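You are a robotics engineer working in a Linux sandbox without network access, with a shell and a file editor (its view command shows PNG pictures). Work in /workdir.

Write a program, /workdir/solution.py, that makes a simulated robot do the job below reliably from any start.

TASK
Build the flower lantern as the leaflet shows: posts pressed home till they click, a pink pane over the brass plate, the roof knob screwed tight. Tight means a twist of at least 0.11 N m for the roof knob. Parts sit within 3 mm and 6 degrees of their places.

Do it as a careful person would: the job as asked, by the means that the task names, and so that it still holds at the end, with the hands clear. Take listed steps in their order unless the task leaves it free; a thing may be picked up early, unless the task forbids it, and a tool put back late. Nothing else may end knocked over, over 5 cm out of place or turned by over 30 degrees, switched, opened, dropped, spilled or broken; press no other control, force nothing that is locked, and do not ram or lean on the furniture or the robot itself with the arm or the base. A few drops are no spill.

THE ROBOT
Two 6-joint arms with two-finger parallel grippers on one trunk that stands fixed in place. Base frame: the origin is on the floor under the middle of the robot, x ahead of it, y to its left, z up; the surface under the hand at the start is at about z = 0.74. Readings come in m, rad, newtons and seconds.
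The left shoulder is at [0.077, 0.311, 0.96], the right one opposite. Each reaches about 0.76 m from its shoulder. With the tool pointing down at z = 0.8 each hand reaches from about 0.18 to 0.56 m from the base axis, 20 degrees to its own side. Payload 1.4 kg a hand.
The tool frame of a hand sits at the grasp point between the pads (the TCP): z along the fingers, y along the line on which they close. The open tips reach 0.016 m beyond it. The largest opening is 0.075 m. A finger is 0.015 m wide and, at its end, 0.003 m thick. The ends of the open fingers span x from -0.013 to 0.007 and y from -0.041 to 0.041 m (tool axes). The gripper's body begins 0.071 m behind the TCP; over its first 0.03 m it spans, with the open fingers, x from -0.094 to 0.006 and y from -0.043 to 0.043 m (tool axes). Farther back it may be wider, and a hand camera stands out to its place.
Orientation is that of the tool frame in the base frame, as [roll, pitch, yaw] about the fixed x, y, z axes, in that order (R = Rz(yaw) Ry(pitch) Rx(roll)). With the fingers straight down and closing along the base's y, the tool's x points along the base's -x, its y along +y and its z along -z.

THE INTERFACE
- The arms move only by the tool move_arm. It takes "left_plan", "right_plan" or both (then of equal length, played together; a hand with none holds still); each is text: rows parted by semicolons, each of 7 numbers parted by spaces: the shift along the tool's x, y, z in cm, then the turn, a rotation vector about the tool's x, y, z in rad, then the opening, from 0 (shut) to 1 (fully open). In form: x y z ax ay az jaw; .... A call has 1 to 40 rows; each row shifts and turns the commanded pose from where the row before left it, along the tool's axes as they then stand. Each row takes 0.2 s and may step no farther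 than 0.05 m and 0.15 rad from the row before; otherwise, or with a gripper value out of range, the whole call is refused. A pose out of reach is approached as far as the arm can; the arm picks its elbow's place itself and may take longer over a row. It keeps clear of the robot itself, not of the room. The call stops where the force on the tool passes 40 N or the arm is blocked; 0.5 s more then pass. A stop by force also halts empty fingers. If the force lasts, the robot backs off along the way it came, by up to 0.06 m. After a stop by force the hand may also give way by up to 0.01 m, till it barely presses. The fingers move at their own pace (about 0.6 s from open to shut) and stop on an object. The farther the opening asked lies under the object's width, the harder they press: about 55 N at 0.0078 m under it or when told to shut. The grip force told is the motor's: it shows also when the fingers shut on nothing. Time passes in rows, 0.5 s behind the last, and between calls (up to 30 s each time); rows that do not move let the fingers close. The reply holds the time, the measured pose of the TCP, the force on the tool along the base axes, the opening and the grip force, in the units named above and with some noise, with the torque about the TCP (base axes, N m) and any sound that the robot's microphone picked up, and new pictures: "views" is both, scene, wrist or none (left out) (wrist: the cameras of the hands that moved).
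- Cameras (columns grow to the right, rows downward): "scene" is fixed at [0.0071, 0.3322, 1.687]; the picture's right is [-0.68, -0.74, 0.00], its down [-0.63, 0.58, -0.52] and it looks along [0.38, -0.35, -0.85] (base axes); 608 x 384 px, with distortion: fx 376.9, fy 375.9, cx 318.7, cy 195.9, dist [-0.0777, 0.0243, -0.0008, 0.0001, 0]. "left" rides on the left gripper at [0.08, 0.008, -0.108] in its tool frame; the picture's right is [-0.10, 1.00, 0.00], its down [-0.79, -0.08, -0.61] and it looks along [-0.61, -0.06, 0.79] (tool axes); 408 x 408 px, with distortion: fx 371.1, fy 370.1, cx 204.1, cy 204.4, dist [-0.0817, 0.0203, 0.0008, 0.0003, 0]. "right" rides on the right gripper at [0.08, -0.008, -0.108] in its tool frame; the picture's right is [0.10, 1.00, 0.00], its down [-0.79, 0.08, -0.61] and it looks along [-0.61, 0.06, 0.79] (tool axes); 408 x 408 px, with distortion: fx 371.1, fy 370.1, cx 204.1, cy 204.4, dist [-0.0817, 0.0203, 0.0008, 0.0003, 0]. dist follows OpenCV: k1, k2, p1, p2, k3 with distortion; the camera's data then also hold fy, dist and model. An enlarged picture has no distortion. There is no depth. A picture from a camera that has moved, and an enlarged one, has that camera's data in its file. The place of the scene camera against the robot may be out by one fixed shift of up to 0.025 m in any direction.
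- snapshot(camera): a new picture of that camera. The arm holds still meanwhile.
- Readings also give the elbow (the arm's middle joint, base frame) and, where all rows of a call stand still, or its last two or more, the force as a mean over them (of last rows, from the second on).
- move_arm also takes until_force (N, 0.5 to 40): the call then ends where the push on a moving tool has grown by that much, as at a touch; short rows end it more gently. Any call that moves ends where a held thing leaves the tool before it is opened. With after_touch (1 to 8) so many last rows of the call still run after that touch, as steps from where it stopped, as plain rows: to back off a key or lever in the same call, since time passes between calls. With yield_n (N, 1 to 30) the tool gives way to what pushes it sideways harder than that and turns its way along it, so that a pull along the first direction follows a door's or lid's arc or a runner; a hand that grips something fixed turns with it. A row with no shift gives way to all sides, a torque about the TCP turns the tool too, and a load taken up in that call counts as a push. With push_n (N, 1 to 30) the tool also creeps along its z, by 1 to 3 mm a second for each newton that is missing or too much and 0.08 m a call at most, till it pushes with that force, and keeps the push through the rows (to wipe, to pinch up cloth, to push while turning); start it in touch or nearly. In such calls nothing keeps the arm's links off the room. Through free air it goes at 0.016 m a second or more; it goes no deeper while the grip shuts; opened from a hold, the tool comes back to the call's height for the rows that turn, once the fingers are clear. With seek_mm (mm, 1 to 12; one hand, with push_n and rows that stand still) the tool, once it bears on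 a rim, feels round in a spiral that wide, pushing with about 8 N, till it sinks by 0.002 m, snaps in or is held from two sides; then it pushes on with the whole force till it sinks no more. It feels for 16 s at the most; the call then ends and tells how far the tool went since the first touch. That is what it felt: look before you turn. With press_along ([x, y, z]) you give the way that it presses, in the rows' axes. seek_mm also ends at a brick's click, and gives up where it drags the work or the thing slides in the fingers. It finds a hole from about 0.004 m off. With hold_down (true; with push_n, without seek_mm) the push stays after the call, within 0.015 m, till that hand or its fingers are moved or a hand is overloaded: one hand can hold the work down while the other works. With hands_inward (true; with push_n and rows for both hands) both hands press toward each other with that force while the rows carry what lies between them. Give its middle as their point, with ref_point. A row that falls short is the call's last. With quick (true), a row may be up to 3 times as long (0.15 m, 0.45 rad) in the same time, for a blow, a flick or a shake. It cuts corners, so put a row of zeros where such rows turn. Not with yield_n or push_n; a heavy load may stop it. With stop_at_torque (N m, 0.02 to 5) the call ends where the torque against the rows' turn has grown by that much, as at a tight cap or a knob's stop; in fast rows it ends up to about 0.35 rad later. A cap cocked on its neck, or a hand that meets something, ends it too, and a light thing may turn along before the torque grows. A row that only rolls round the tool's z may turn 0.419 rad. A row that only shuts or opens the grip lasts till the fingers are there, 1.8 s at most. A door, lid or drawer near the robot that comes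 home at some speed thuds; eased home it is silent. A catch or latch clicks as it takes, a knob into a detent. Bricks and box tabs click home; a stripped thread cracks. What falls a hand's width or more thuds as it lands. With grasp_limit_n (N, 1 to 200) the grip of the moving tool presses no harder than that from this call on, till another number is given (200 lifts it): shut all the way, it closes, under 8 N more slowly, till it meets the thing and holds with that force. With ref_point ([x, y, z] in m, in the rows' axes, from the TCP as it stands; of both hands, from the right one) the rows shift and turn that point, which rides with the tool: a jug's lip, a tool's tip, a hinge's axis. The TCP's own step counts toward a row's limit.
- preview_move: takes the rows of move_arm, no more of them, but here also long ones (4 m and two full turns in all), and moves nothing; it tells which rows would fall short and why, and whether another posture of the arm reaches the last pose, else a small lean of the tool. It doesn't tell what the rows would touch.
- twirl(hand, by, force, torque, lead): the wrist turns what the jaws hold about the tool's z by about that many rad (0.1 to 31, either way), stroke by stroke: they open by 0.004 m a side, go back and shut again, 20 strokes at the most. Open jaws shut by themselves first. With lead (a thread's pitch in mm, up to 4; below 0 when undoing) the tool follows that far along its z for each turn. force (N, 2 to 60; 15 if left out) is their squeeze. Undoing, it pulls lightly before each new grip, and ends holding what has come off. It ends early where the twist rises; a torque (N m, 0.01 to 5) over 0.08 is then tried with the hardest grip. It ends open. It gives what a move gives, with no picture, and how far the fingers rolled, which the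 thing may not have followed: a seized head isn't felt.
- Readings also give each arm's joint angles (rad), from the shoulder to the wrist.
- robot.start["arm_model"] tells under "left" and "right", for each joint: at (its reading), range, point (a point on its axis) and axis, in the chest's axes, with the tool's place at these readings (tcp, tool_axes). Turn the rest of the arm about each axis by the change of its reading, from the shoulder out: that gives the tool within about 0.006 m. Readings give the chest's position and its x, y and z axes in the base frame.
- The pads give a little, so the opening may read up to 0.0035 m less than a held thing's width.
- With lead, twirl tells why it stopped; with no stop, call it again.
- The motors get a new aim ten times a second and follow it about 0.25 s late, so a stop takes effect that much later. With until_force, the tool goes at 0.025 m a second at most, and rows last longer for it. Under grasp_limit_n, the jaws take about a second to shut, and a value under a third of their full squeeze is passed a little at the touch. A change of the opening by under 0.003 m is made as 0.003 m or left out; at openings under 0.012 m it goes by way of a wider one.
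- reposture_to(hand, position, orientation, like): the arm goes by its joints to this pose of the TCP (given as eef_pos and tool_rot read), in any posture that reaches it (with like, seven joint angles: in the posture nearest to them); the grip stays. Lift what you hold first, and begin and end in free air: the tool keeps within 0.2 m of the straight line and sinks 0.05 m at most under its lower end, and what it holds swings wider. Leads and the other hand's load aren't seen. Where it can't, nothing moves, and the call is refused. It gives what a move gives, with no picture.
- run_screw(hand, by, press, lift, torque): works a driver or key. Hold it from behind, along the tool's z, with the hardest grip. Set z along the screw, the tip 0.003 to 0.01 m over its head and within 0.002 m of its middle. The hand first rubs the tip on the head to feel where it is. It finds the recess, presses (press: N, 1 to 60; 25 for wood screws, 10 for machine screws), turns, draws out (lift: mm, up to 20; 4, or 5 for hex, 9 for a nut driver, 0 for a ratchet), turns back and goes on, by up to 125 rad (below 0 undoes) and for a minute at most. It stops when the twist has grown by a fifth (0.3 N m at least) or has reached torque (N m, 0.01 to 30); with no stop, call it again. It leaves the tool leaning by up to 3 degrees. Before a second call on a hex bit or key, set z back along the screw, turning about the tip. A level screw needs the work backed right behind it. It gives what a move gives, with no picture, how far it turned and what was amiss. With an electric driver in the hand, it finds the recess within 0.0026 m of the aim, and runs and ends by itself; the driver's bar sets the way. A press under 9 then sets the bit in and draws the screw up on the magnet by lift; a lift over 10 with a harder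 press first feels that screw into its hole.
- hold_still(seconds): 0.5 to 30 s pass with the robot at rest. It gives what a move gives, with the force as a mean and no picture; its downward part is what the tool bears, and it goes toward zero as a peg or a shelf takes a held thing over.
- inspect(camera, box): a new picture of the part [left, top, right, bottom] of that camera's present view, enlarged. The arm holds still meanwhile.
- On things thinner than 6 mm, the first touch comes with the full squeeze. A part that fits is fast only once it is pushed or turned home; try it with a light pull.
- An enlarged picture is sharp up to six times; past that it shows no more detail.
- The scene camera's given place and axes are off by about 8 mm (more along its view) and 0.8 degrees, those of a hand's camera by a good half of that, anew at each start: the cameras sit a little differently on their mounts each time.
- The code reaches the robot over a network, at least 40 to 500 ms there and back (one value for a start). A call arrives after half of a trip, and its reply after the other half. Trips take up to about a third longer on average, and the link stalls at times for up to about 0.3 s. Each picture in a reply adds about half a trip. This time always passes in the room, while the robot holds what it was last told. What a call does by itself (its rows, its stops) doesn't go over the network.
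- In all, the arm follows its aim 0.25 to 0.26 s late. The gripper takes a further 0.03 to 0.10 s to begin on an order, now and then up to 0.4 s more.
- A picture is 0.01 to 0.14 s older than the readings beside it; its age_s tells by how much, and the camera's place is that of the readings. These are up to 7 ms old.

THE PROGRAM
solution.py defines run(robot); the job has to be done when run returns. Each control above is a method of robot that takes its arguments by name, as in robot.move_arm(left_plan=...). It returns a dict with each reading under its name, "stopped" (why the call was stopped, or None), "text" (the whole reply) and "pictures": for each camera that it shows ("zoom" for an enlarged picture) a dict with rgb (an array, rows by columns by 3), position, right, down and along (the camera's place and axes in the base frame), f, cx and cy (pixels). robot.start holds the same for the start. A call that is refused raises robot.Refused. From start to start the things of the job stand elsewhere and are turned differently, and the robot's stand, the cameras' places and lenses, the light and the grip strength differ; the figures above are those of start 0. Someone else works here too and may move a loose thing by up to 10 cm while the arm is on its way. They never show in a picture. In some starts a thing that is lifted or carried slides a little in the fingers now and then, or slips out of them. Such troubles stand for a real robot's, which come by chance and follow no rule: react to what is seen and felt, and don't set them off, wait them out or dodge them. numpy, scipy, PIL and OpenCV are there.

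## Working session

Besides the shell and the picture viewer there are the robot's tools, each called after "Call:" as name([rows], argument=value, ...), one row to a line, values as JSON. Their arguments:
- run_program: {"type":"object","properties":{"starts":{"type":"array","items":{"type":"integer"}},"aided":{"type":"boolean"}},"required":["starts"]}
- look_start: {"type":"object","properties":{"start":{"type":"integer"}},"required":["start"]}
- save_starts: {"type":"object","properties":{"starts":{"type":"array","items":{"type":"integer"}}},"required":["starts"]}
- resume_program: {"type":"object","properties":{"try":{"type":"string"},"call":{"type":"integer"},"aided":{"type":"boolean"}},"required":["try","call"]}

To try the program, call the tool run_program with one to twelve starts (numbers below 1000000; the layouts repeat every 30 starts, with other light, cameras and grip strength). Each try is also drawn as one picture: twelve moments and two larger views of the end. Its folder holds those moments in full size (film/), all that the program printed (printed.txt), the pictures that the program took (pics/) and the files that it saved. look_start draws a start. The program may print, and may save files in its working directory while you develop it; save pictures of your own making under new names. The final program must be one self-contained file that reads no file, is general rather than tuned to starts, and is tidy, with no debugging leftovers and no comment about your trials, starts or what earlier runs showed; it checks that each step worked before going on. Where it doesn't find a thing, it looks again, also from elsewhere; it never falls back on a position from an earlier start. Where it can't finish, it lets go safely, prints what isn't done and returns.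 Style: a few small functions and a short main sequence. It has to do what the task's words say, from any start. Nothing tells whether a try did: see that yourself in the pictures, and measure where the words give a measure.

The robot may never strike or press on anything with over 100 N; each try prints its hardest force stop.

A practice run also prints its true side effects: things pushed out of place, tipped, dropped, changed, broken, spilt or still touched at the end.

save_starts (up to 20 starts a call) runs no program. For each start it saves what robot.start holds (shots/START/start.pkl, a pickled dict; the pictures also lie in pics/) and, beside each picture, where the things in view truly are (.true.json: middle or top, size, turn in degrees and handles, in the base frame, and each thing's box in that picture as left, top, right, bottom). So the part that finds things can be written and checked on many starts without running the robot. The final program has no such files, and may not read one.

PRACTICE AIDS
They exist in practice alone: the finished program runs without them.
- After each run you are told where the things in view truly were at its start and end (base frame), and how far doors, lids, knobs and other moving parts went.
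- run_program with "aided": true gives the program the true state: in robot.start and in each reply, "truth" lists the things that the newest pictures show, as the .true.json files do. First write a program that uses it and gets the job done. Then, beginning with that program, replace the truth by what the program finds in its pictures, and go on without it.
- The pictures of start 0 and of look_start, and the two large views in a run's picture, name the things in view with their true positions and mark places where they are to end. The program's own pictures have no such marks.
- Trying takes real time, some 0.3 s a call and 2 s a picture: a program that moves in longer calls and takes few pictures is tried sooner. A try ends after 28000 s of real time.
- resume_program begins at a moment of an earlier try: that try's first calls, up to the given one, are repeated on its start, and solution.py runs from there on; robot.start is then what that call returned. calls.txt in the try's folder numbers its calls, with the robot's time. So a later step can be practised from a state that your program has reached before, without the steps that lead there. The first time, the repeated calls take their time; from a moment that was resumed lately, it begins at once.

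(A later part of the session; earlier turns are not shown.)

```bash
cd /workdir && wc -l src/*.py && cat src/a_geom.py src/b_shape.py src/c_kit.py
```

```text
   91 src/a_geom.py
  114 src/b_shape.py
  151 src/c_kit.py
  191 src/d_vision.py
   65 src/e_grid.py
  109 src/f_chain.py
  117 src/g_arm.py
  105 src/h_parts.py
  103 src/i_world.py
  194 src/k_plan.py
  138 src/l_find.py
  289 src/m_handle.py
   81 src/n_job.py
 1748 total
import math
from contextlib import suppress
from functools import cache

import cv2
import numpy as np
from scipy.linalg import block_diag
from scipy.ndimage import gaussian_filter1d
from scipy.optimize import linprog
from scipy.spatial import ConvexHull
from scipy.spatial.transform import Rotation

MM, DEG, GAMMA = 0.001, np.pi / 180, 2.2
EX, EY, EZ = np.eye(3)


class Trouble(Exception):
    """A step did not work."""


class NoWay(Trouble):
    """No arm can make a move."""


class Lost(Trouble):
    """A part is not where it was thought to be."""

    def __init__(self, part, how):
        super().__init__(f"the {part.name} {how}")
        self.part = part


# ---------------------------------------------------------------- geometry

def turn(vector):
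    return cv2.Rodrigues(np.array(vector, float))[0]


def turn_vector(R):
    return Rotation.from_matrix(R[:3, :3]).as_rotvec()


def pose(position=(0, 0, 0), R=np.eye(3)):
    T = np.eye(4)
    T[:3, :3], T[:3, 3] = R, position
    return T


def upright(x, y, z=0.0, yaw=0.0):
    return pose([x, y, z], turn(yaw * EZ))


def inv(T):
    return pose(-T[:3, :3].T @ T[:3, 3], T[:3, :3].T)


def apply(T, points):
    return np.asarray(points, float) @ T[:3, :3].T + T[:3, 3]


def moved(T, shift):
    return pose(T[:3, 3] + shift, T[:3, :3])


def nudge(step):
    """The pose of a small step: three shifts, then a rotation vector."""
    return pose(step[:3], turn(step[3:]))


def step_of(T):
    return np.r_[T[:3, 3], turn_vector(T)]


def unit(v):
    return v / np.maximum(np.linalg.norm(v, axis=-1, keepdims=True), 1e-12)


def spread(shift_mm, turn_deg):
    return np.r_[np.broadcast_to(shift_mm, 3) * MM, np.broadcast_to(turn_deg, 3) * DEG]


def yaw_of(T):
    return np.arctan2(T[1, 0] - T[0, 1], T[0, 0] + T[1, 1])


def lean_of(T):
    return np.arccos(np.clip(T[2, 2], -1, 1))


def wrap(angle, period):
    return (angle + period / 2) % period - period / 2


# ---------------------------------------------------------------- shapes of the things

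CREASE, OUTLINE, CORNER, RULING = range(4)
SQUARE = np.array([[1.0, 1], [-1, 1], [-1, -1], [1, -1]])
ROUND = np.array([[np.cos(a), np.sin(a)] for a in np.arange(24) * np.pi / 12])


class Shape:
    """Short pieces of a thing's edges, and convex blocks that hide what is behind them. Built in mm."""

    def __init__(self):
        self.rows, self.blocks = [], []

    def line(self, a, b, face1=EZ, face2=EZ, kind=CREASE, piece=6):
        a, b = np.array(a, float), np.array(b, float)
        n = max(1, round(np.linalg.norm(b - a) / piece))
        for i in range(n):
            middle = a + (b - a) * (i + 0.5) / n
            self.rows.append(np.r_[middle * MM, (b - a) / (2 * n) * MM, face1, face2, kind])

    def surface(self, outline, profile, at=(0, 0), piece=6, smooth=False):
        """Sweeps a profile of (half width, height) round an outline; the material is on the profile's left."""
        rings = [np.c_[outline * width + at, np.full(len(outline), z)] for width, z in profile]
        faces = [unit(np.cross(np.roll(a + b, -1, 0) - a - b, b - a)) for a, b in zip(rings, rings[1:])]
        for i in range(len(outline)):
            for k, face in enumerate(faces):
                if abs(face[i, 2]) < 0.99:
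                    kind = CREASE if len(outline) == 4 else OUTLINE
                    self.line(rings[k][i], rings[k + 1][i], face[i - 1], face[i], kind, piece)
            j = (i + 1) % len(outline)
            for k in range(1, len(faces)):
                one, two = faces[k - 1][i], faces[k][i]
                bulges = one @ (rings[k + 1][i] - rings[k][i]) < 0
                kind = OUTLINE if smooth or one @ two > 0.87 else CREASE if bulges else CORNER
                self.line(rings[k][i], rings[k][j], one, two, kind, piece)

    def block(self, outline, low, high, at=(0, 0)):
        outline = outline[::3] if len(outline) > 12 else outline
        a, b = (np.c_[outline * width + at, np.full(len(outline), z)] * MM for width, z in (low, high))
        normals = np.r_[unit(np.cross(np.roll(a + b, -1, 0) - a - b, b - a)), [-EZ, EZ]]
        self.blocks.append((normals, (normals * np.r_[a, a[:1], b[:1]]).sum(1)))

    def solid(self, outline, profile, at=(0, 0), piece=6, smooth=False):
        self.surface(outline, [(0, profile[0][1])] + profile + [(0, profile[-1][1])], at, piece, smooth)
        for low, high in zip(profile, profile[1:]):
            if high[1] > low[1]:
                self.block(outline, low, high, at)

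    def hole(self, outline, width, z, at=(0, 0), piece=6, face=EZ):
        ring = np.c_[outline * width + at, np.full(len(outline), z)]
        for a, b in zip(ring, np.roll(ring, -1, 0)):
            self.line(a, b, face, face, piece=piece)

    def hull(self, points):
        planes = np.unique(ConvexHull(np.array(points) * MM).equations.round(6), axis=0)
        self.blocks.append((planes[:, :3], -planes[:, 3]))

    def done(self):
        rows = np.array(self.rows).reshape(-1, 13)
        self.middle, self.half, self.face1, self.face2 = (rows[:, i:i + 3] for i in (0, 3, 6, 9))
        self.kind = rows[:, 12].astype(int)
        self.normals = np.concatenate([np.zeros((0, 3))] + [normals for normals, _ in self.blocks])
        self.offsets = np.concatenate([[]] + [offsets for _, offsets in self.blocks])
        self.firsts = np.cumsum([0] + [len(offsets) for _, offsets in self.blocks])[:-1]
        self.radius = np.linalg.norm(self.middle, axis=1).max() if len(rows) else np.inf
        return self


class Thing:
    """A shape at a pose, given in the board's frame or in that of its holder."""

    def __init__(self, shape, local, holder=None, name=""):
        self.shape, self.local, self.holder, self.name = shape, local, holder, name

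    @property
    def T(self):
        return self.holder.T @ self.local if self.holder else self.local

    def chain(self):
        return [self] + (self.holder.chain() if self.holder else [])


def hidden(eye, points, things, shrink=0.4 * MM):
    """Which of the points lie behind a block of one of the things, seen from the eye."""
    covered = np.zeros(len(points), bool)
    for thing in things:
        shape, back = thing.shape, inv(thing.T)
        if not shape.blocks:
            continue
        origin = apply(back, eye)
        slope = (apply(back, points) - origin) @ shape.normals.T + 1e-12
        crossing = (shape.offsets - shrink - shape.normals @ origin) / slope
        enter = np.maximum.reduceat(np.where(slope < 0, crossing, 0), shape.firsts, axis=1)
        leave = np.minimum.reduceat(np.where(slope > 0, crossing, 1), shape.firsts, axis=1)
        covered |= (np.maximum(enter, 0) < np.minimum(leave, 1)).any(1)
    return covered


def gaps(points, thing):
    """How far each of the points is from the thing's nearest block, or a little less."""
    beyond = apply(inv(thing.T), points) @ thing.shape.normals.T - thing.shape.offsets
    return np.maximum.reduceat(beyond, thing.shape.firsts, axis=1).min(1)


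def clearance(points, radii, things, enough=0.03):
    """The least room between balls round the points and the things."""
    room, middle = enough, points.mean(0)
    extent = (np.linalg.norm(points - middle, axis=1) + radii).max()
    for thing in things:
        if math.dist(middle, thing.T[:3, 3]) < extent + thing.shape.radius + room:
            room = min(room, (gaps(points, thing) - radii).min())
    return room


# The board's frame has its origin on the mat, midway between the two racks, x away from the robot.
GRID, GRID_START = 20 * MM, np.array([-185.15, -360.15]) * MM
MAT_MIDDLE, MAT_HALF, MAT_THICK = np.array([-45, 0]) * MM, np.array([150, 380]) * MM, 8 * MM
DECK, PITCH = 24 * MM, 45 * MM


def board_shape():
    s = Shape()
    for i in range(15):
        for j in range(37):
            corner = np.r_[GRID_START / MM + [20 * i, 20 * j], 0.1]
            for way in [EX] * (i < 14) + [EY] * (j < 36):
                s.line(corner + 3 * way, corner + 17 * way, kind=RULING, piece=20)
    s.solid(SQUARE * MAT_HALF / MM, [(1, -8), (1, 0)], MAT_MIDDLE / MM, piece=15)
    s.solid(SQUARE * [20, 112], [(1, 0), (1, 14)], (60, 240), piece=9)
    s.solid(SQUARE * [48, 108], [(1, 0), (1, 17.7)], (43.2, -240.2), piece=9)
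    return s.done()


def base_shape():
    s = Shape()
    s.solid(SQUARE, [(65.8, 0), (65.8, 24)])
    for corner in SQUARE * PITCH / MM:
        s.hole(SQUARE, 10.75, 24, corner, piece=4)
    s.surface(ROUND, [(40, 24), (28.1, 24), (28.1, 30.2), (22.7, 30.2), (22.7, 24)], piece=9)
    s.block(ROUND, (28.1, 24), (28.1, 30))
    return s.done()


def cup_shape():
    s = Shape()
    s.solid(ROUND, [(20, 0), (22, 2), (22, 20)], piece=9)
    s.hole(ROUND, 20.2, 20)
    return s.done()


def candle_shape():
    s = Shape()
    s.solid(ROUND, [(16.5, 0), (18, 1.5), (18, 44)], piece=9)
    s.solid(ROUND[::3], [(2.2, 45), (3.8, 51), (1.2, 61)], piece=9)
    return s.done()


def post_shape():
    s = Shape()
    for quarter in range(4):
        R = turn(quarter * np.pi / 2 * EZ)
        top = np.array([[9.9, -9.9, 110], [9.9, -2.5, 110], [6, -2.5, 110], [6, 2.5, 110], [9.9, 2.5, 110],
                        [9.9, 9.9, 110]]) @ R.T
        for a, b in zip(top, top[1:]):
            s.line(a, b, piece=4)
        for corner, face, low in ((top[1], EX, 10), (top[4], EX, 10), (top[5], EY, 2)):
            s.line([*corner[:2], low], corner, R @ EX, R @ face, piece=8)
        s.line(top[0] - 108 * EZ, top[5] - 108 * EZ, R @ EX, -EZ, piece=4)
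    s.block(SQUARE, (9.9, 0), (9.9, 110))
    s.solid(ROUND[::2], [(4, 110), (4, 116.2), (2.3, 118)])
    return s.done()


def pane_shape():
    s = Shape()
    s.solid(SQUARE * [38, 1.5], [(1, 0), (1, 98)])
    return s.done()


def frame_shape():
    s = Shape()
    s.surface(SQUARE, [(32, 0), (60.8, 0), (60.8, 11), (32, 11), (32, 0), (60.8, 0)])
    for corner in SQUARE * PITCH / MM:
        s.hole(ROUND[::2], 5.2, 11, corner)
    for half, middle in (([14.4, 60.8], [46.4, 0]), ([60.8, 14.4], [0, 46.4])):
        for side in (-1, 1):
            s.block(SQUARE * half, (1, 0), (1, 11), side * np.array(middle))
    return s.done()


def roof_shape():
    s = Shape()
    s.solid(SQUARE, [(31, 0), (31, 7)], piece=15)
    s.solid(SQUARE, [(65.8, 7), (65.8, 11), (17, 41.8)])
    s.solid(ROUND, [(13.9, 41.8), (13.9, 61.6)])
    s.solid(ROUND[::2], [(3, 61.6), (3, 68.3), (2, 70)])
    return s.done()


def knob_shape():
    s = Shape()
    s.solid(ROUND, [(9, 0), (9, 10), (14, 12.3), (14, 23.7), (8.5, 28)], piece=4, smooth=True)
    s.hole(ROUND[::2], 3.5, 0, face=-EZ)
    return s.done()


def room_shape():
    """The table, and a leaning wall where the leaflet stands."""
    s = Shape()
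    s.block(SQUARE, (2000, -100), (2000, -8))
    s.hull([[x, y, z] for x, z in ((172, -8), (245, 265), (400, -8), (400, 265)) for y in (-450, 450)])
    return s.done()


def stand_shape():
    """The robot's own stand and shoulders, in the robot's frame, with the margin that its arms keep from them."""
    s = Shape()
    s.block(SQUARE * [163, 500], (1, 600), (1, 857))
    s.block(SQUARE * [120, 380], (1, 857), (1, 1000))
    return s.done()


# Along a finger: height in the tool's z, the x of its sloping edge, and its thickness.
FINGER = np.array([(16, -8, 3), (-11, -31, 7.5), (-36, -54, 18), (-60, -94, 30)])


def finger_outline():
    """The open fingers' outline as their own camera sees it, in the tool's frame."""
    s, toward = Shape(), unit(EX - EZ)
    for side in (-1, 1):
        corners = np.array([[7, 55.4, -36], [7, 44.9, -10.7], [7, 40.2, 16], [7, 37.5, 16], [-6.8, 37.75, 16],
                            [-43.3, 39.5, -26]]) * [1, side, 1]
        for a, b in zip(corners, corners[1:]):
            s.line(a, b, toward, toward, piece=3.5)
    return s.done()


def hand_shape(opening):
    """The hand as blocks that hide things, a little larger than it is."""
    s = Shape()
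    for side in (-1, 1):
        for levels in zip(FINGER, FINGER[1:]):
            s.hull([[x, side * (opening / MM / 2 + y), z + 1.5] for z, back, thick in levels
                    for x in (8.5, back - 2) for y in (-1, thick + 2)])
    s.block(SQUARE * [54, 57], (1, -101), (1, -58), (-44, 0))
    s.block(SQUARE, (34, -260), (34, -101), (-44, 0))
    return s.done()


def hand_balls():
    """Balls that cover the shut hand: x, y, z, radius, and the side to which the ball goes as the hand opens."""
    balls = []
    for z in np.r_[16:-12:-4, -12:-61:-8]:
        back, thick = (np.interp(-z, -FINGER[:, 0], FINGER[:, i]) for i in (1, 2))
        balls += [[x, side * y, z, 0, side] for x in np.linspace(7, back, int((7 - back) / 7) + 2)
                  for y in (0, thick) for side in (-1, 1)]
    balls += [[x, y, z, 17, 0] for x in np.linspace(-84, -4, 6) for y in np.linspace(-42, 42, 6) for z in (-75, -95)]
    balls += [[-44, 0, z, 38, 0] for z in range(-125, -226, -25)]
    balls += [[x, 0, -116, 12, 0] for x in range(0, 71, 14)] + [[87, 0, -117, 26, 0]]
    return np.array(balls) * [MM, MM, MM, MM, 1]


HAND_BALLS = hand_balls()
```

```bash
cd /workdir && cat src/f_chain.py src/g_arm.py src/h_parts.py
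```

```text
# ---------------------------------------------------------------- the arms

JOINTS, OPEN = [0, 1, 3, 4, 5, 6], 0.075


def hand_pose(position, yaw, tilt):
    """Fingers down, then tilted forward about the closing line, then turned about the vertical."""
    return pose(position, turn(yaw * EZ) @ turn(-tilt * EY) @ np.diag([-1.0, 1, -1]))


class Chain:
    """The joints of one arm, in the robot's frame."""

    def __init__(self, start, side):
        model = start["arm_model"][side]
        chest = pose(start["chest position"], Rotation.from_matrix(np.transpose(start["chest axes"])).as_matrix())
        self.zero, self.range = np.array(model["at"])[JOINTS], np.array(model["range"])[JOINTS]
        self.points = apply(chest, np.array(model["point"])[JOINTS])
        self.axes = unit(np.array(model["axis"])[JOINTS] @ chest[:3, :3].T)
        self.tool = chest @ pose(model["tcp"], Rotation.from_matrix(np.transpose(model["tool_axes"])).as_matrix())
        self.usable = self.range + [0.05, -0.05]
        self.usable[2, 0] = 0.48

    def forward(self, angles):
        """The tool's pose, and a point on each joint's axis with that axis."""
        R, shift, points, axes = np.eye(3), np.zeros(3), np.empty((6, 3)), np.empty((6, 3))
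        for i, angle in enumerate(angles - self.zero):
            points[i], axes[i] = R @ self.points[i] + shift, R @ self.axes[i]
            R = R @ turn(self.axes[i] * angle)
            shift = points[i] - R @ self.points[i]
        return pose(shift, R) @ self.tool, points, axes

    def solve(self, goal, errors=0):
        """Joint angles, well inside their ranges, for a pose of the tool, and how far they fall short of it."""
        toward = goal[:2, 3] - 0.17 * goal[:2, 2] - 0.04 * goal[:2, 0] - self.points[0, :2]
        angles = np.array([np.arctan2(toward[1], toward[0]) * self.axes[0, 2], 0.6, 1.4, 0.8, 1.57, 0])
        for _ in range(25):
            T, points, axes = self.forward(angles + errors)
            miss = np.r_[goal[:3, 3] - T[:3, 3], 0.2 * cv2.Rodrigues(goal[:3, :3] @ T[:3, :3].T)[0].ravel()]
            if np.linalg.norm(miss) < 0.3 * MM:
                break
            J = np.c_[np.cross(axes, T[:3, 3] - points), 0.2 * axes].T
            step = J.T @ np.linalg.solve(J @ J.T + 2e-5 * np.eye(6), miss)
            before, angles = angles, np.clip(angles + step * min(1, 0.7 / np.abs(step).max()), *self.usable.T)
            if np.abs(angles - before).max() < 2e-4:
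                break
        return angles, np.linalg.norm(miss)


class Calibration:
    """A Kalman filter for where the tool truly is on the board, given the motors' readings.

    Its state: the joints' zero errors (6), their play (6), the sag of three joints under the arm's weight (3),
    an offset of the tool (6) and an offset of the board (6).
    """
    PLAY = np.array([0.12, 0.08, 0.08, 0.15, 0.25, 0.25]) * DEG

    def __init__(self, chain, board):
        self.chain, self.board, self.state = chain, board, np.zeros(27)
        self.P = np.diag(np.r_[np.array([0.6, 0.8, 0.8, 2, 2, 3.5]) * DEG, self.PLAY, [1 * DEG] * 3,
                               spread(1.5, 0.5), spread([150, 250, 10], [0.2, 0.2, 3])] ** 2)

    def errors(self, angles, state):
        """How far the joints truly stand from their readings."""
        T, points, axes = self.chain.forward(angles)
        weights = np.array([points[1] + points[2], points[2] + points[3], points[4] + T[:3, 3]]) / 2
        load = [np.cross(weights[i:] - points[i + 1], -EZ).sum(0) @ axes[i + 1] for i in range(3)]
        return state[:6] + state[6:12] + np.r_[0, 1.3 * state[12:15] * load, 0, 0]

    def predict(self, angles, reading, state=None):
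        state = self.state if state is None else state
        true, read = (self.chain.forward(a)[0] for a in (angles + self.errors(angles, state), angles))
        return nudge(state[21:]) @ self.board @ true @ inv(read) @ reading @ nudge(state[15:21])

    @property
    def robot_on_board(self):
        return nudge(self.state[21:]) @ self.board

    def slopes(self, angles, reading):
        back = inv(self.predict(angles, reading))
        return np.array([step_of(back @ self.predict(angles, reading, self.state + 1e-5 * one))
                         for one in np.eye(27)]).T / 1e-5

    def covariance(self, angles, reading):
        H = self.slopes(angles, reading)
        return H @ self.P @ H.T + np.diag(spread(0.15, 0.04) ** 2)

    def adopt_board(self, other):
        self.state[21:] = other.state[21:]
        self.P[21:, 21:] = other.P[21:, 21:] + np.diag(spread(2, 0.2) ** 2)

    def travelled(self, change):
        kept = np.ones(27)
        kept[6:12] = np.exp(-np.abs(change) / (1.0 * DEG) - 0.05)
        self.state, self.P = self.state * kept, self.P * np.outer(kept, kept)
        self.P[6:12, 6:12] += np.diag(self.PLAY ** 2 * (1 - kept[6:12] ** 2))

    def learn(self, angles, reading, seen, doubt):
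        """Takes over a pose of the tool, with its covariance, that was fitted with this filter's as the prior."""
        before = self.state
        for _ in range(2):
            H = self.slopes(angles, reading)
            gain = self.P @ H.T @ np.linalg.inv(H @ self.P @ H.T + np.diag(spread(0.15, 0.04) ** 2))
            miss = step_of(inv(self.predict(angles, reading)) @ seen)
            self.state = before + gain @ (miss + H @ (self.state - before))
        kept = np.eye(27) - gain @ H
        self.P = kept @ self.P @ kept.T + gain @ (doubt + np.diag(spread(0.15, 0.04) ** 2)) @ gain.T


def camera_pose(picture):
    axes = np.c_[picture["right"], picture["down"], picture["along"]]
    return pose(picture["position"], Rotation.from_matrix(axes).as_matrix())


class Arm(Thing):
    """One arm. As a thing it is the hand, at its best known pose on the board."""

    def __init__(self, robot, side):
        super().__init__(None, np.eye(4), name=side)
        self.robot, self.side, self.sign = robot, side, 1 if side == "left" else -1
        self.joints = Chain(robot.start, side)
        self.calibration = Calibration(self.joints, upright(-0.47, 0, -0.748))
        self.angles, self.jaw, self.held = np.array(robot.start[side + "_joint angles"])[JOINTS], OPEN, None
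        self.home, self.located = hand_pose([0.25, self.sign * 0.42, 0.99], 0, 0), False
        self.read(robot.start)
        self.mount = inv(self.reading) @ camera_pose(robot.start["pictures"][side])

    def read(self, reply):
        side, angles = self.side, np.array(reply[self.side + "_joint angles"])[JOINTS]
        self.calibration.travelled(angles - self.angles)
        self.reply, self.angles = reply, angles
        self.reading = pose(reply[side + "_eef_pos"], Rotation.from_euler("xyz", reply[side + "_tool_rot"]).as_matrix())
        self.force, self.opening = np.array(reply[side + "_wrist_force"]), reply[side + "_opening"]
        self.shape = hand_shape(self.opening)
        self.local = self.calibration.predict(self.angles, self.reading)
        self.errors = self.calibration.errors(self.angles, self.calibration.state)

    def posture(self, T):
        """The joints' readings for a pose of the hand on the board, and how far the arm falls short of it."""
        return self.joints.solve(inv(self.calibration.robot_on_board) @ T, self.errors)

    @property
    def shoulder(self):
        return apply(self.calibration.robot_on_board, self.joints.points[0])

    def reading_for(self, T):
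        """What the motors have to read for the hand to be truly at that pose."""
        reading = self.reading @ inv(self.local) @ T
        return reading @ inv(self.calibration.predict(self.posture(T)[0], reading)) @ T

    def rows(self, start, end, stride=0.03, swing=0.11):
        shift, rotation = end[:3, 3] - start[:3, 3], turn_vector(inv(start) @ end)
        n = int(np.ceil(max(np.linalg.norm(shift) / stride, np.linalg.norm(rotation) / swing, 1e-3)))
        return [np.r_[100 * shift / n @ start[:3, :3] @ turn(rotation * i / n), rotation / n, self.jaw / OPEN]
                for i in range(n)]

    def still(self, count=1):
        return [np.r_[np.zeros(6), self.jaw / OPEN]] * count

    def send(self, rows, **options):
        """Plays the rows; returns why they were stopped, if they were."""
        for first in range(0, len(rows), 40):
            plan = "; ".join(" ".join(f"{value:.5f}" for value in row) for row in rows[first:first + 40])
            self.read(self.robot.move_arm(**{self.side + "_plan": plan}, **options))
            if self.held and any(sound in str(self.reply.get("heard")) for sound in ("snap", "click")):
                self.held.clicked = True
            if self.held and self.jaw == 0 and self.dropped():
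                raise Lost(self.held, "slipped out of the fingers")
            if self.reply["stopped"]:
                break
        return self.reply["stopped"]

    def dropped(self):
        return "left the tool" in (self.reply["stopped"] or "") or self.opening < self.held.width - 8 * MM

    def go_by_readings(self, *readings, stride=0.03, **options):
        legs = zip((self.reading, *readings), readings)
        return self.send([row for leg in legs for row in self.rows(*leg, stride)] + self.still(), **options)

    def go(self, *goals, **options):
        return self.go_by_readings(*map(self.reading_for, goals), **options)

    def steer(self, goal, points=np.zeros((1, 3)), within=0.4 * MM):
        """Small corrections till the readings put the hand at the goal, as judged at points that ride with it."""
        for slack in np.linspace(1, 2, 9):
            off = apply(self.T, points) - apply(goal, points)
            miss = step_of(inv(self.T) @ goal)
            if (np.abs(off) < slack * within * np.array([1, 1, 2.5])).all() and np.linalg.norm(miss[3:]) < slack * DEG:
                return
            self.go_by_readings(self.reading @ nudge(0.7 * miss))

    def grip(self, opening, **options):
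        self.jaw = min(opening, OPEN)
        return self.send(self.still(), **options)

    def picture(self):
        return self.robot.snapshot(camera=self.side)["pictures"][self.side]

    def view(self):
        return View(self.picture(), self.mount, self)

    def close_views(self, view, points, half=68):
        """Enlarged pictures round those of the points that the view shows."""
        pixels = view.project(points)
        middles = np.clip(pixels[view.inside(pixels, 0)], half, view.size - half).astype(int)
        boxes = [[int(edge) for edge in (*(middle - half), *(middle + half))] for middle in middles]
        return [View(self.robot.inspect(camera=self.side, box=box)["pictures"]["zoom"], self.mount, self) for box in boxes]

    def doubt(self):
        return self.calibration.covariance(self.angles, self.reading)

    def learn(self, fit):
        self.calibration.learn(self.angles, self.reading, self.local, fit.doubt(self))

    def fit_mount(self, picture):
        """Finds how the camera sits on the hand from the outline of the open fingers; tells whether it did."""
        dimmed, fingers, tried = {**picture, "rgb": np.clip(picture["rgb"], 25, 80)}, Thing(finger_outline(), np.eye(4)), []
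        for ahead in (0, -8, 8, -16, 16, -24, 24):
            view = View(dimmed, self.mount @ pose(ahead * MM * EZ))
            fit = Fit({view: spread(4, 0.4)}).refine([view], [fingers], (32, 12, 4, 2))
            tried.append((fit.share(fingers), view.local))
        share, mount = max(tried, key=lambda entry: entry[0])
        self.mount = mount if share > 0.7 else self.mount
        return share > 0.7


# ---------------------------------------------------------------- the parts

# Tints, as weights of the logarithms of red, green and blue.
BROWN, WHITE, PINK, BRASS = np.array([[1, -1.5, 0.5], [0, 0, 0.4], [1, -1, 0], [0, 1, -1]])
TILTS = (10, 0, 20, 30, -10, 40, -20, 50, -30, 60, 70)


def hold(tilt, height, x=0, y=0, yaw=0, reach=7):
    """The hand's pose on a part, with the fingertips reaching beyond a point of it (mm and degrees)."""
    return hand_pose(np.array([x, y, height]) * MM, yaw * DEG, tilt * DEG) @ pose((reach - 16) * MM * EZ)


def holds(places, tilts=TILTS):
    """Holds at each tilt and place: how low on the part the fingertips come, then x, y and yaw."""
    return [hold(tilt, lowest + 7 * (np.cos(tilt * DEG) + abs(np.sin(tilt * DEG))), *place)
            for tilt in tilts for lowest, *place in places]


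def tipping_holds(height):
    """Holds with which a part can be laid down or stood up."""
    return [hold(tilt, height, reach=reach) for reach in (8, 4)
            for tilt in (-40, 50, -50, 40, -130, 140, -140, 130, -80, 100, -170)]


class Part(Thing):
    """A part of the kit. It looks the same after each of `turns` equal turns about its upright.

    Its body is `width` wide between the fingers and `height` high; its `foot` points go into its seat first (mm).
    `tips` maps the angles at which it can rest tipped over to how much better it must fit them than upright.
    """

    def __init__(self, name, shape, turns, width, height, holds, tipping=(), tips=(), foot=((0, 0, 0),), local=None,
                 tint=None):
        super().__init__(shape, local, name=name)
        self.turns, self.width, self.centre, self.foot = turns, width * MM, height / 2 * MM * EZ, np.array(foot) * MM
        self.holds, self.tipping, self.tips, self.tint = holds, list(tipping), dict(tips), tint
        self.clicked = self.tight = self.found_again = False

    def turned(self, T):
        return [T @ upright(0, 0, 0, 2 * np.pi * k / self.turns) for k in range(self.turns)]

    def nearest_turn(self, T, like=None):
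        """Of the poses that look like T, the one that is turned most like the part, or like another pose."""
        yaw = yaw_of(inv(T) @ (self.T if like is None else like))
        return T @ upright(0, 0, 0, yaw if self.turns > 4 else yaw - wrap(yaw, 2 * np.pi / self.turns))

    def tipped(self, degrees):
        """Its pose when it is tipped over by that much, resting on a level with its middle over the origin."""
        T = pose(R=turn(degrees * DEG * EY))
        return moved(T, -np.r_[apply(T, self.centre)[:2], apply(T, self.shape.middle)[:, 2].min()])

    def doubt(self, shift, lean, twist):
        """The covariance of its pose if it may have shifted along the board's axes, leant and turned (mm, degrees)."""
        idle = self.turns > 4 and abs(self.T[2, 2]) > 0.8
        J = block_diag(*[self.T[:3, :3].T] * 2) * spread(shift, [lean, lean, 0.01 if idle else twist])
        return J @ J.T

    def hand_to(self, holder):
        self.local, self.holder = inv(holder.T) @ self.T if holder else self.T, holder


class Seat(Thing):
    """A part's place, on another part or on the board, into which it goes down by `depth` (mm).

    The hand should come to it turned by `swing` from the way that its arm points.
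    """

    def __init__(self, local, holder=None, depth=0, swing=0):
        super().__init__(None, local, holder)
        self.depth, self.swing = depth * MM, swing


def kit():
    posts = [Part("post", post_shape(), 4, 20, 110, holds([[56], [42], [72]]), tipping_holds(64), {90: 0.05},
                  local=upright(0.06, 0.15 + 0.06 * k)) for k in range(4)]
    panes = [Part("pane", pane_shape(), 2, 3, 98, holds([[70, -8], [58, -18], [78], [82, 10]]),
                  foot=[[38, 0, 0], [-38, 0, 0]], local=upright(0.043, -0.15 - 0.06 * k)) for k in range(4)]
    base = Part("base", base_shape(), 1, 56, 24, holds([[25.5, 0, 0, yaw] for yaw in (0, 30, -30, 60, -60)]), local=np.eye(4))
    cup = Part("cup", cup_shape(), 24, 44, 20, holds([[8]]), tipping_holds(10), {90: 0.15, 180: 0.25})
    candle = Part("candle", candle_shape(), 24, 36, 44, holds([[21]]), tipping_holds(30), {90: 0.05}, tint=WHITE)
    frame = Part("frame", frame_shape(), 4, 29, 11, holds([[2, 0, 46.4], [2, 0, -46.4]]), foot=[[45, 45, 0], [45, -45, 0]])
    roof = Part("roof", roof_shape(), 4, 28, 62, holds([[44, 0, 0, yaw] for yaw in (0, 30, -30)]))
    knob = Part("knob", knob_shape(), 24, 28, 28, holds([[10]]), tipping_holds(18), {90: 0.15, 180: 0.06}, tint=BROWN)
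    return posts, panes, [base, cup, candle, frame, roof, knob]


def on_mat(points):
    return (np.abs(np.asarray(points)[..., :2] - MAT_MIDDLE) < MAT_HALF).all(-1)


def at_rest(shape, T):
    """The pose in which a shape, laid down at the level pose T, rests on the mat, on the table or across the step."""
    points = apply(T, shape.middle)
    low = points[points[:, 2] < points[:, 2].min() + 8 * MM]
    middle = points.mean(0)
    share = np.linspace(0.1, 1, 19)[:, None, None]
    level = low[low[:, 2] < low[:, 2].min() + 0.5 * MM]
    low = np.r_[low, (level.mean(0) + share * (level - level.mean(0))).reshape(-1, 3)]
    rise = np.where(on_mat(low), 0, -MAT_THICK) - low[:, 2]
    slope_x, slope_y, lift = linprog([0, 0, 1], np.c_[middle[:2] - low[:, :2], -np.ones(len(low))], -rise,
                                     bounds=[(-0.45, 0.45)] * 2 + [(None, None)]).x
    pivot = pose([*middle[:2], level[0, 2]])
    return moved(pivot @ pose(R=turn([slope_y, -slope_x, 0])) @ inv(pivot) @ T, lift * EZ)
```

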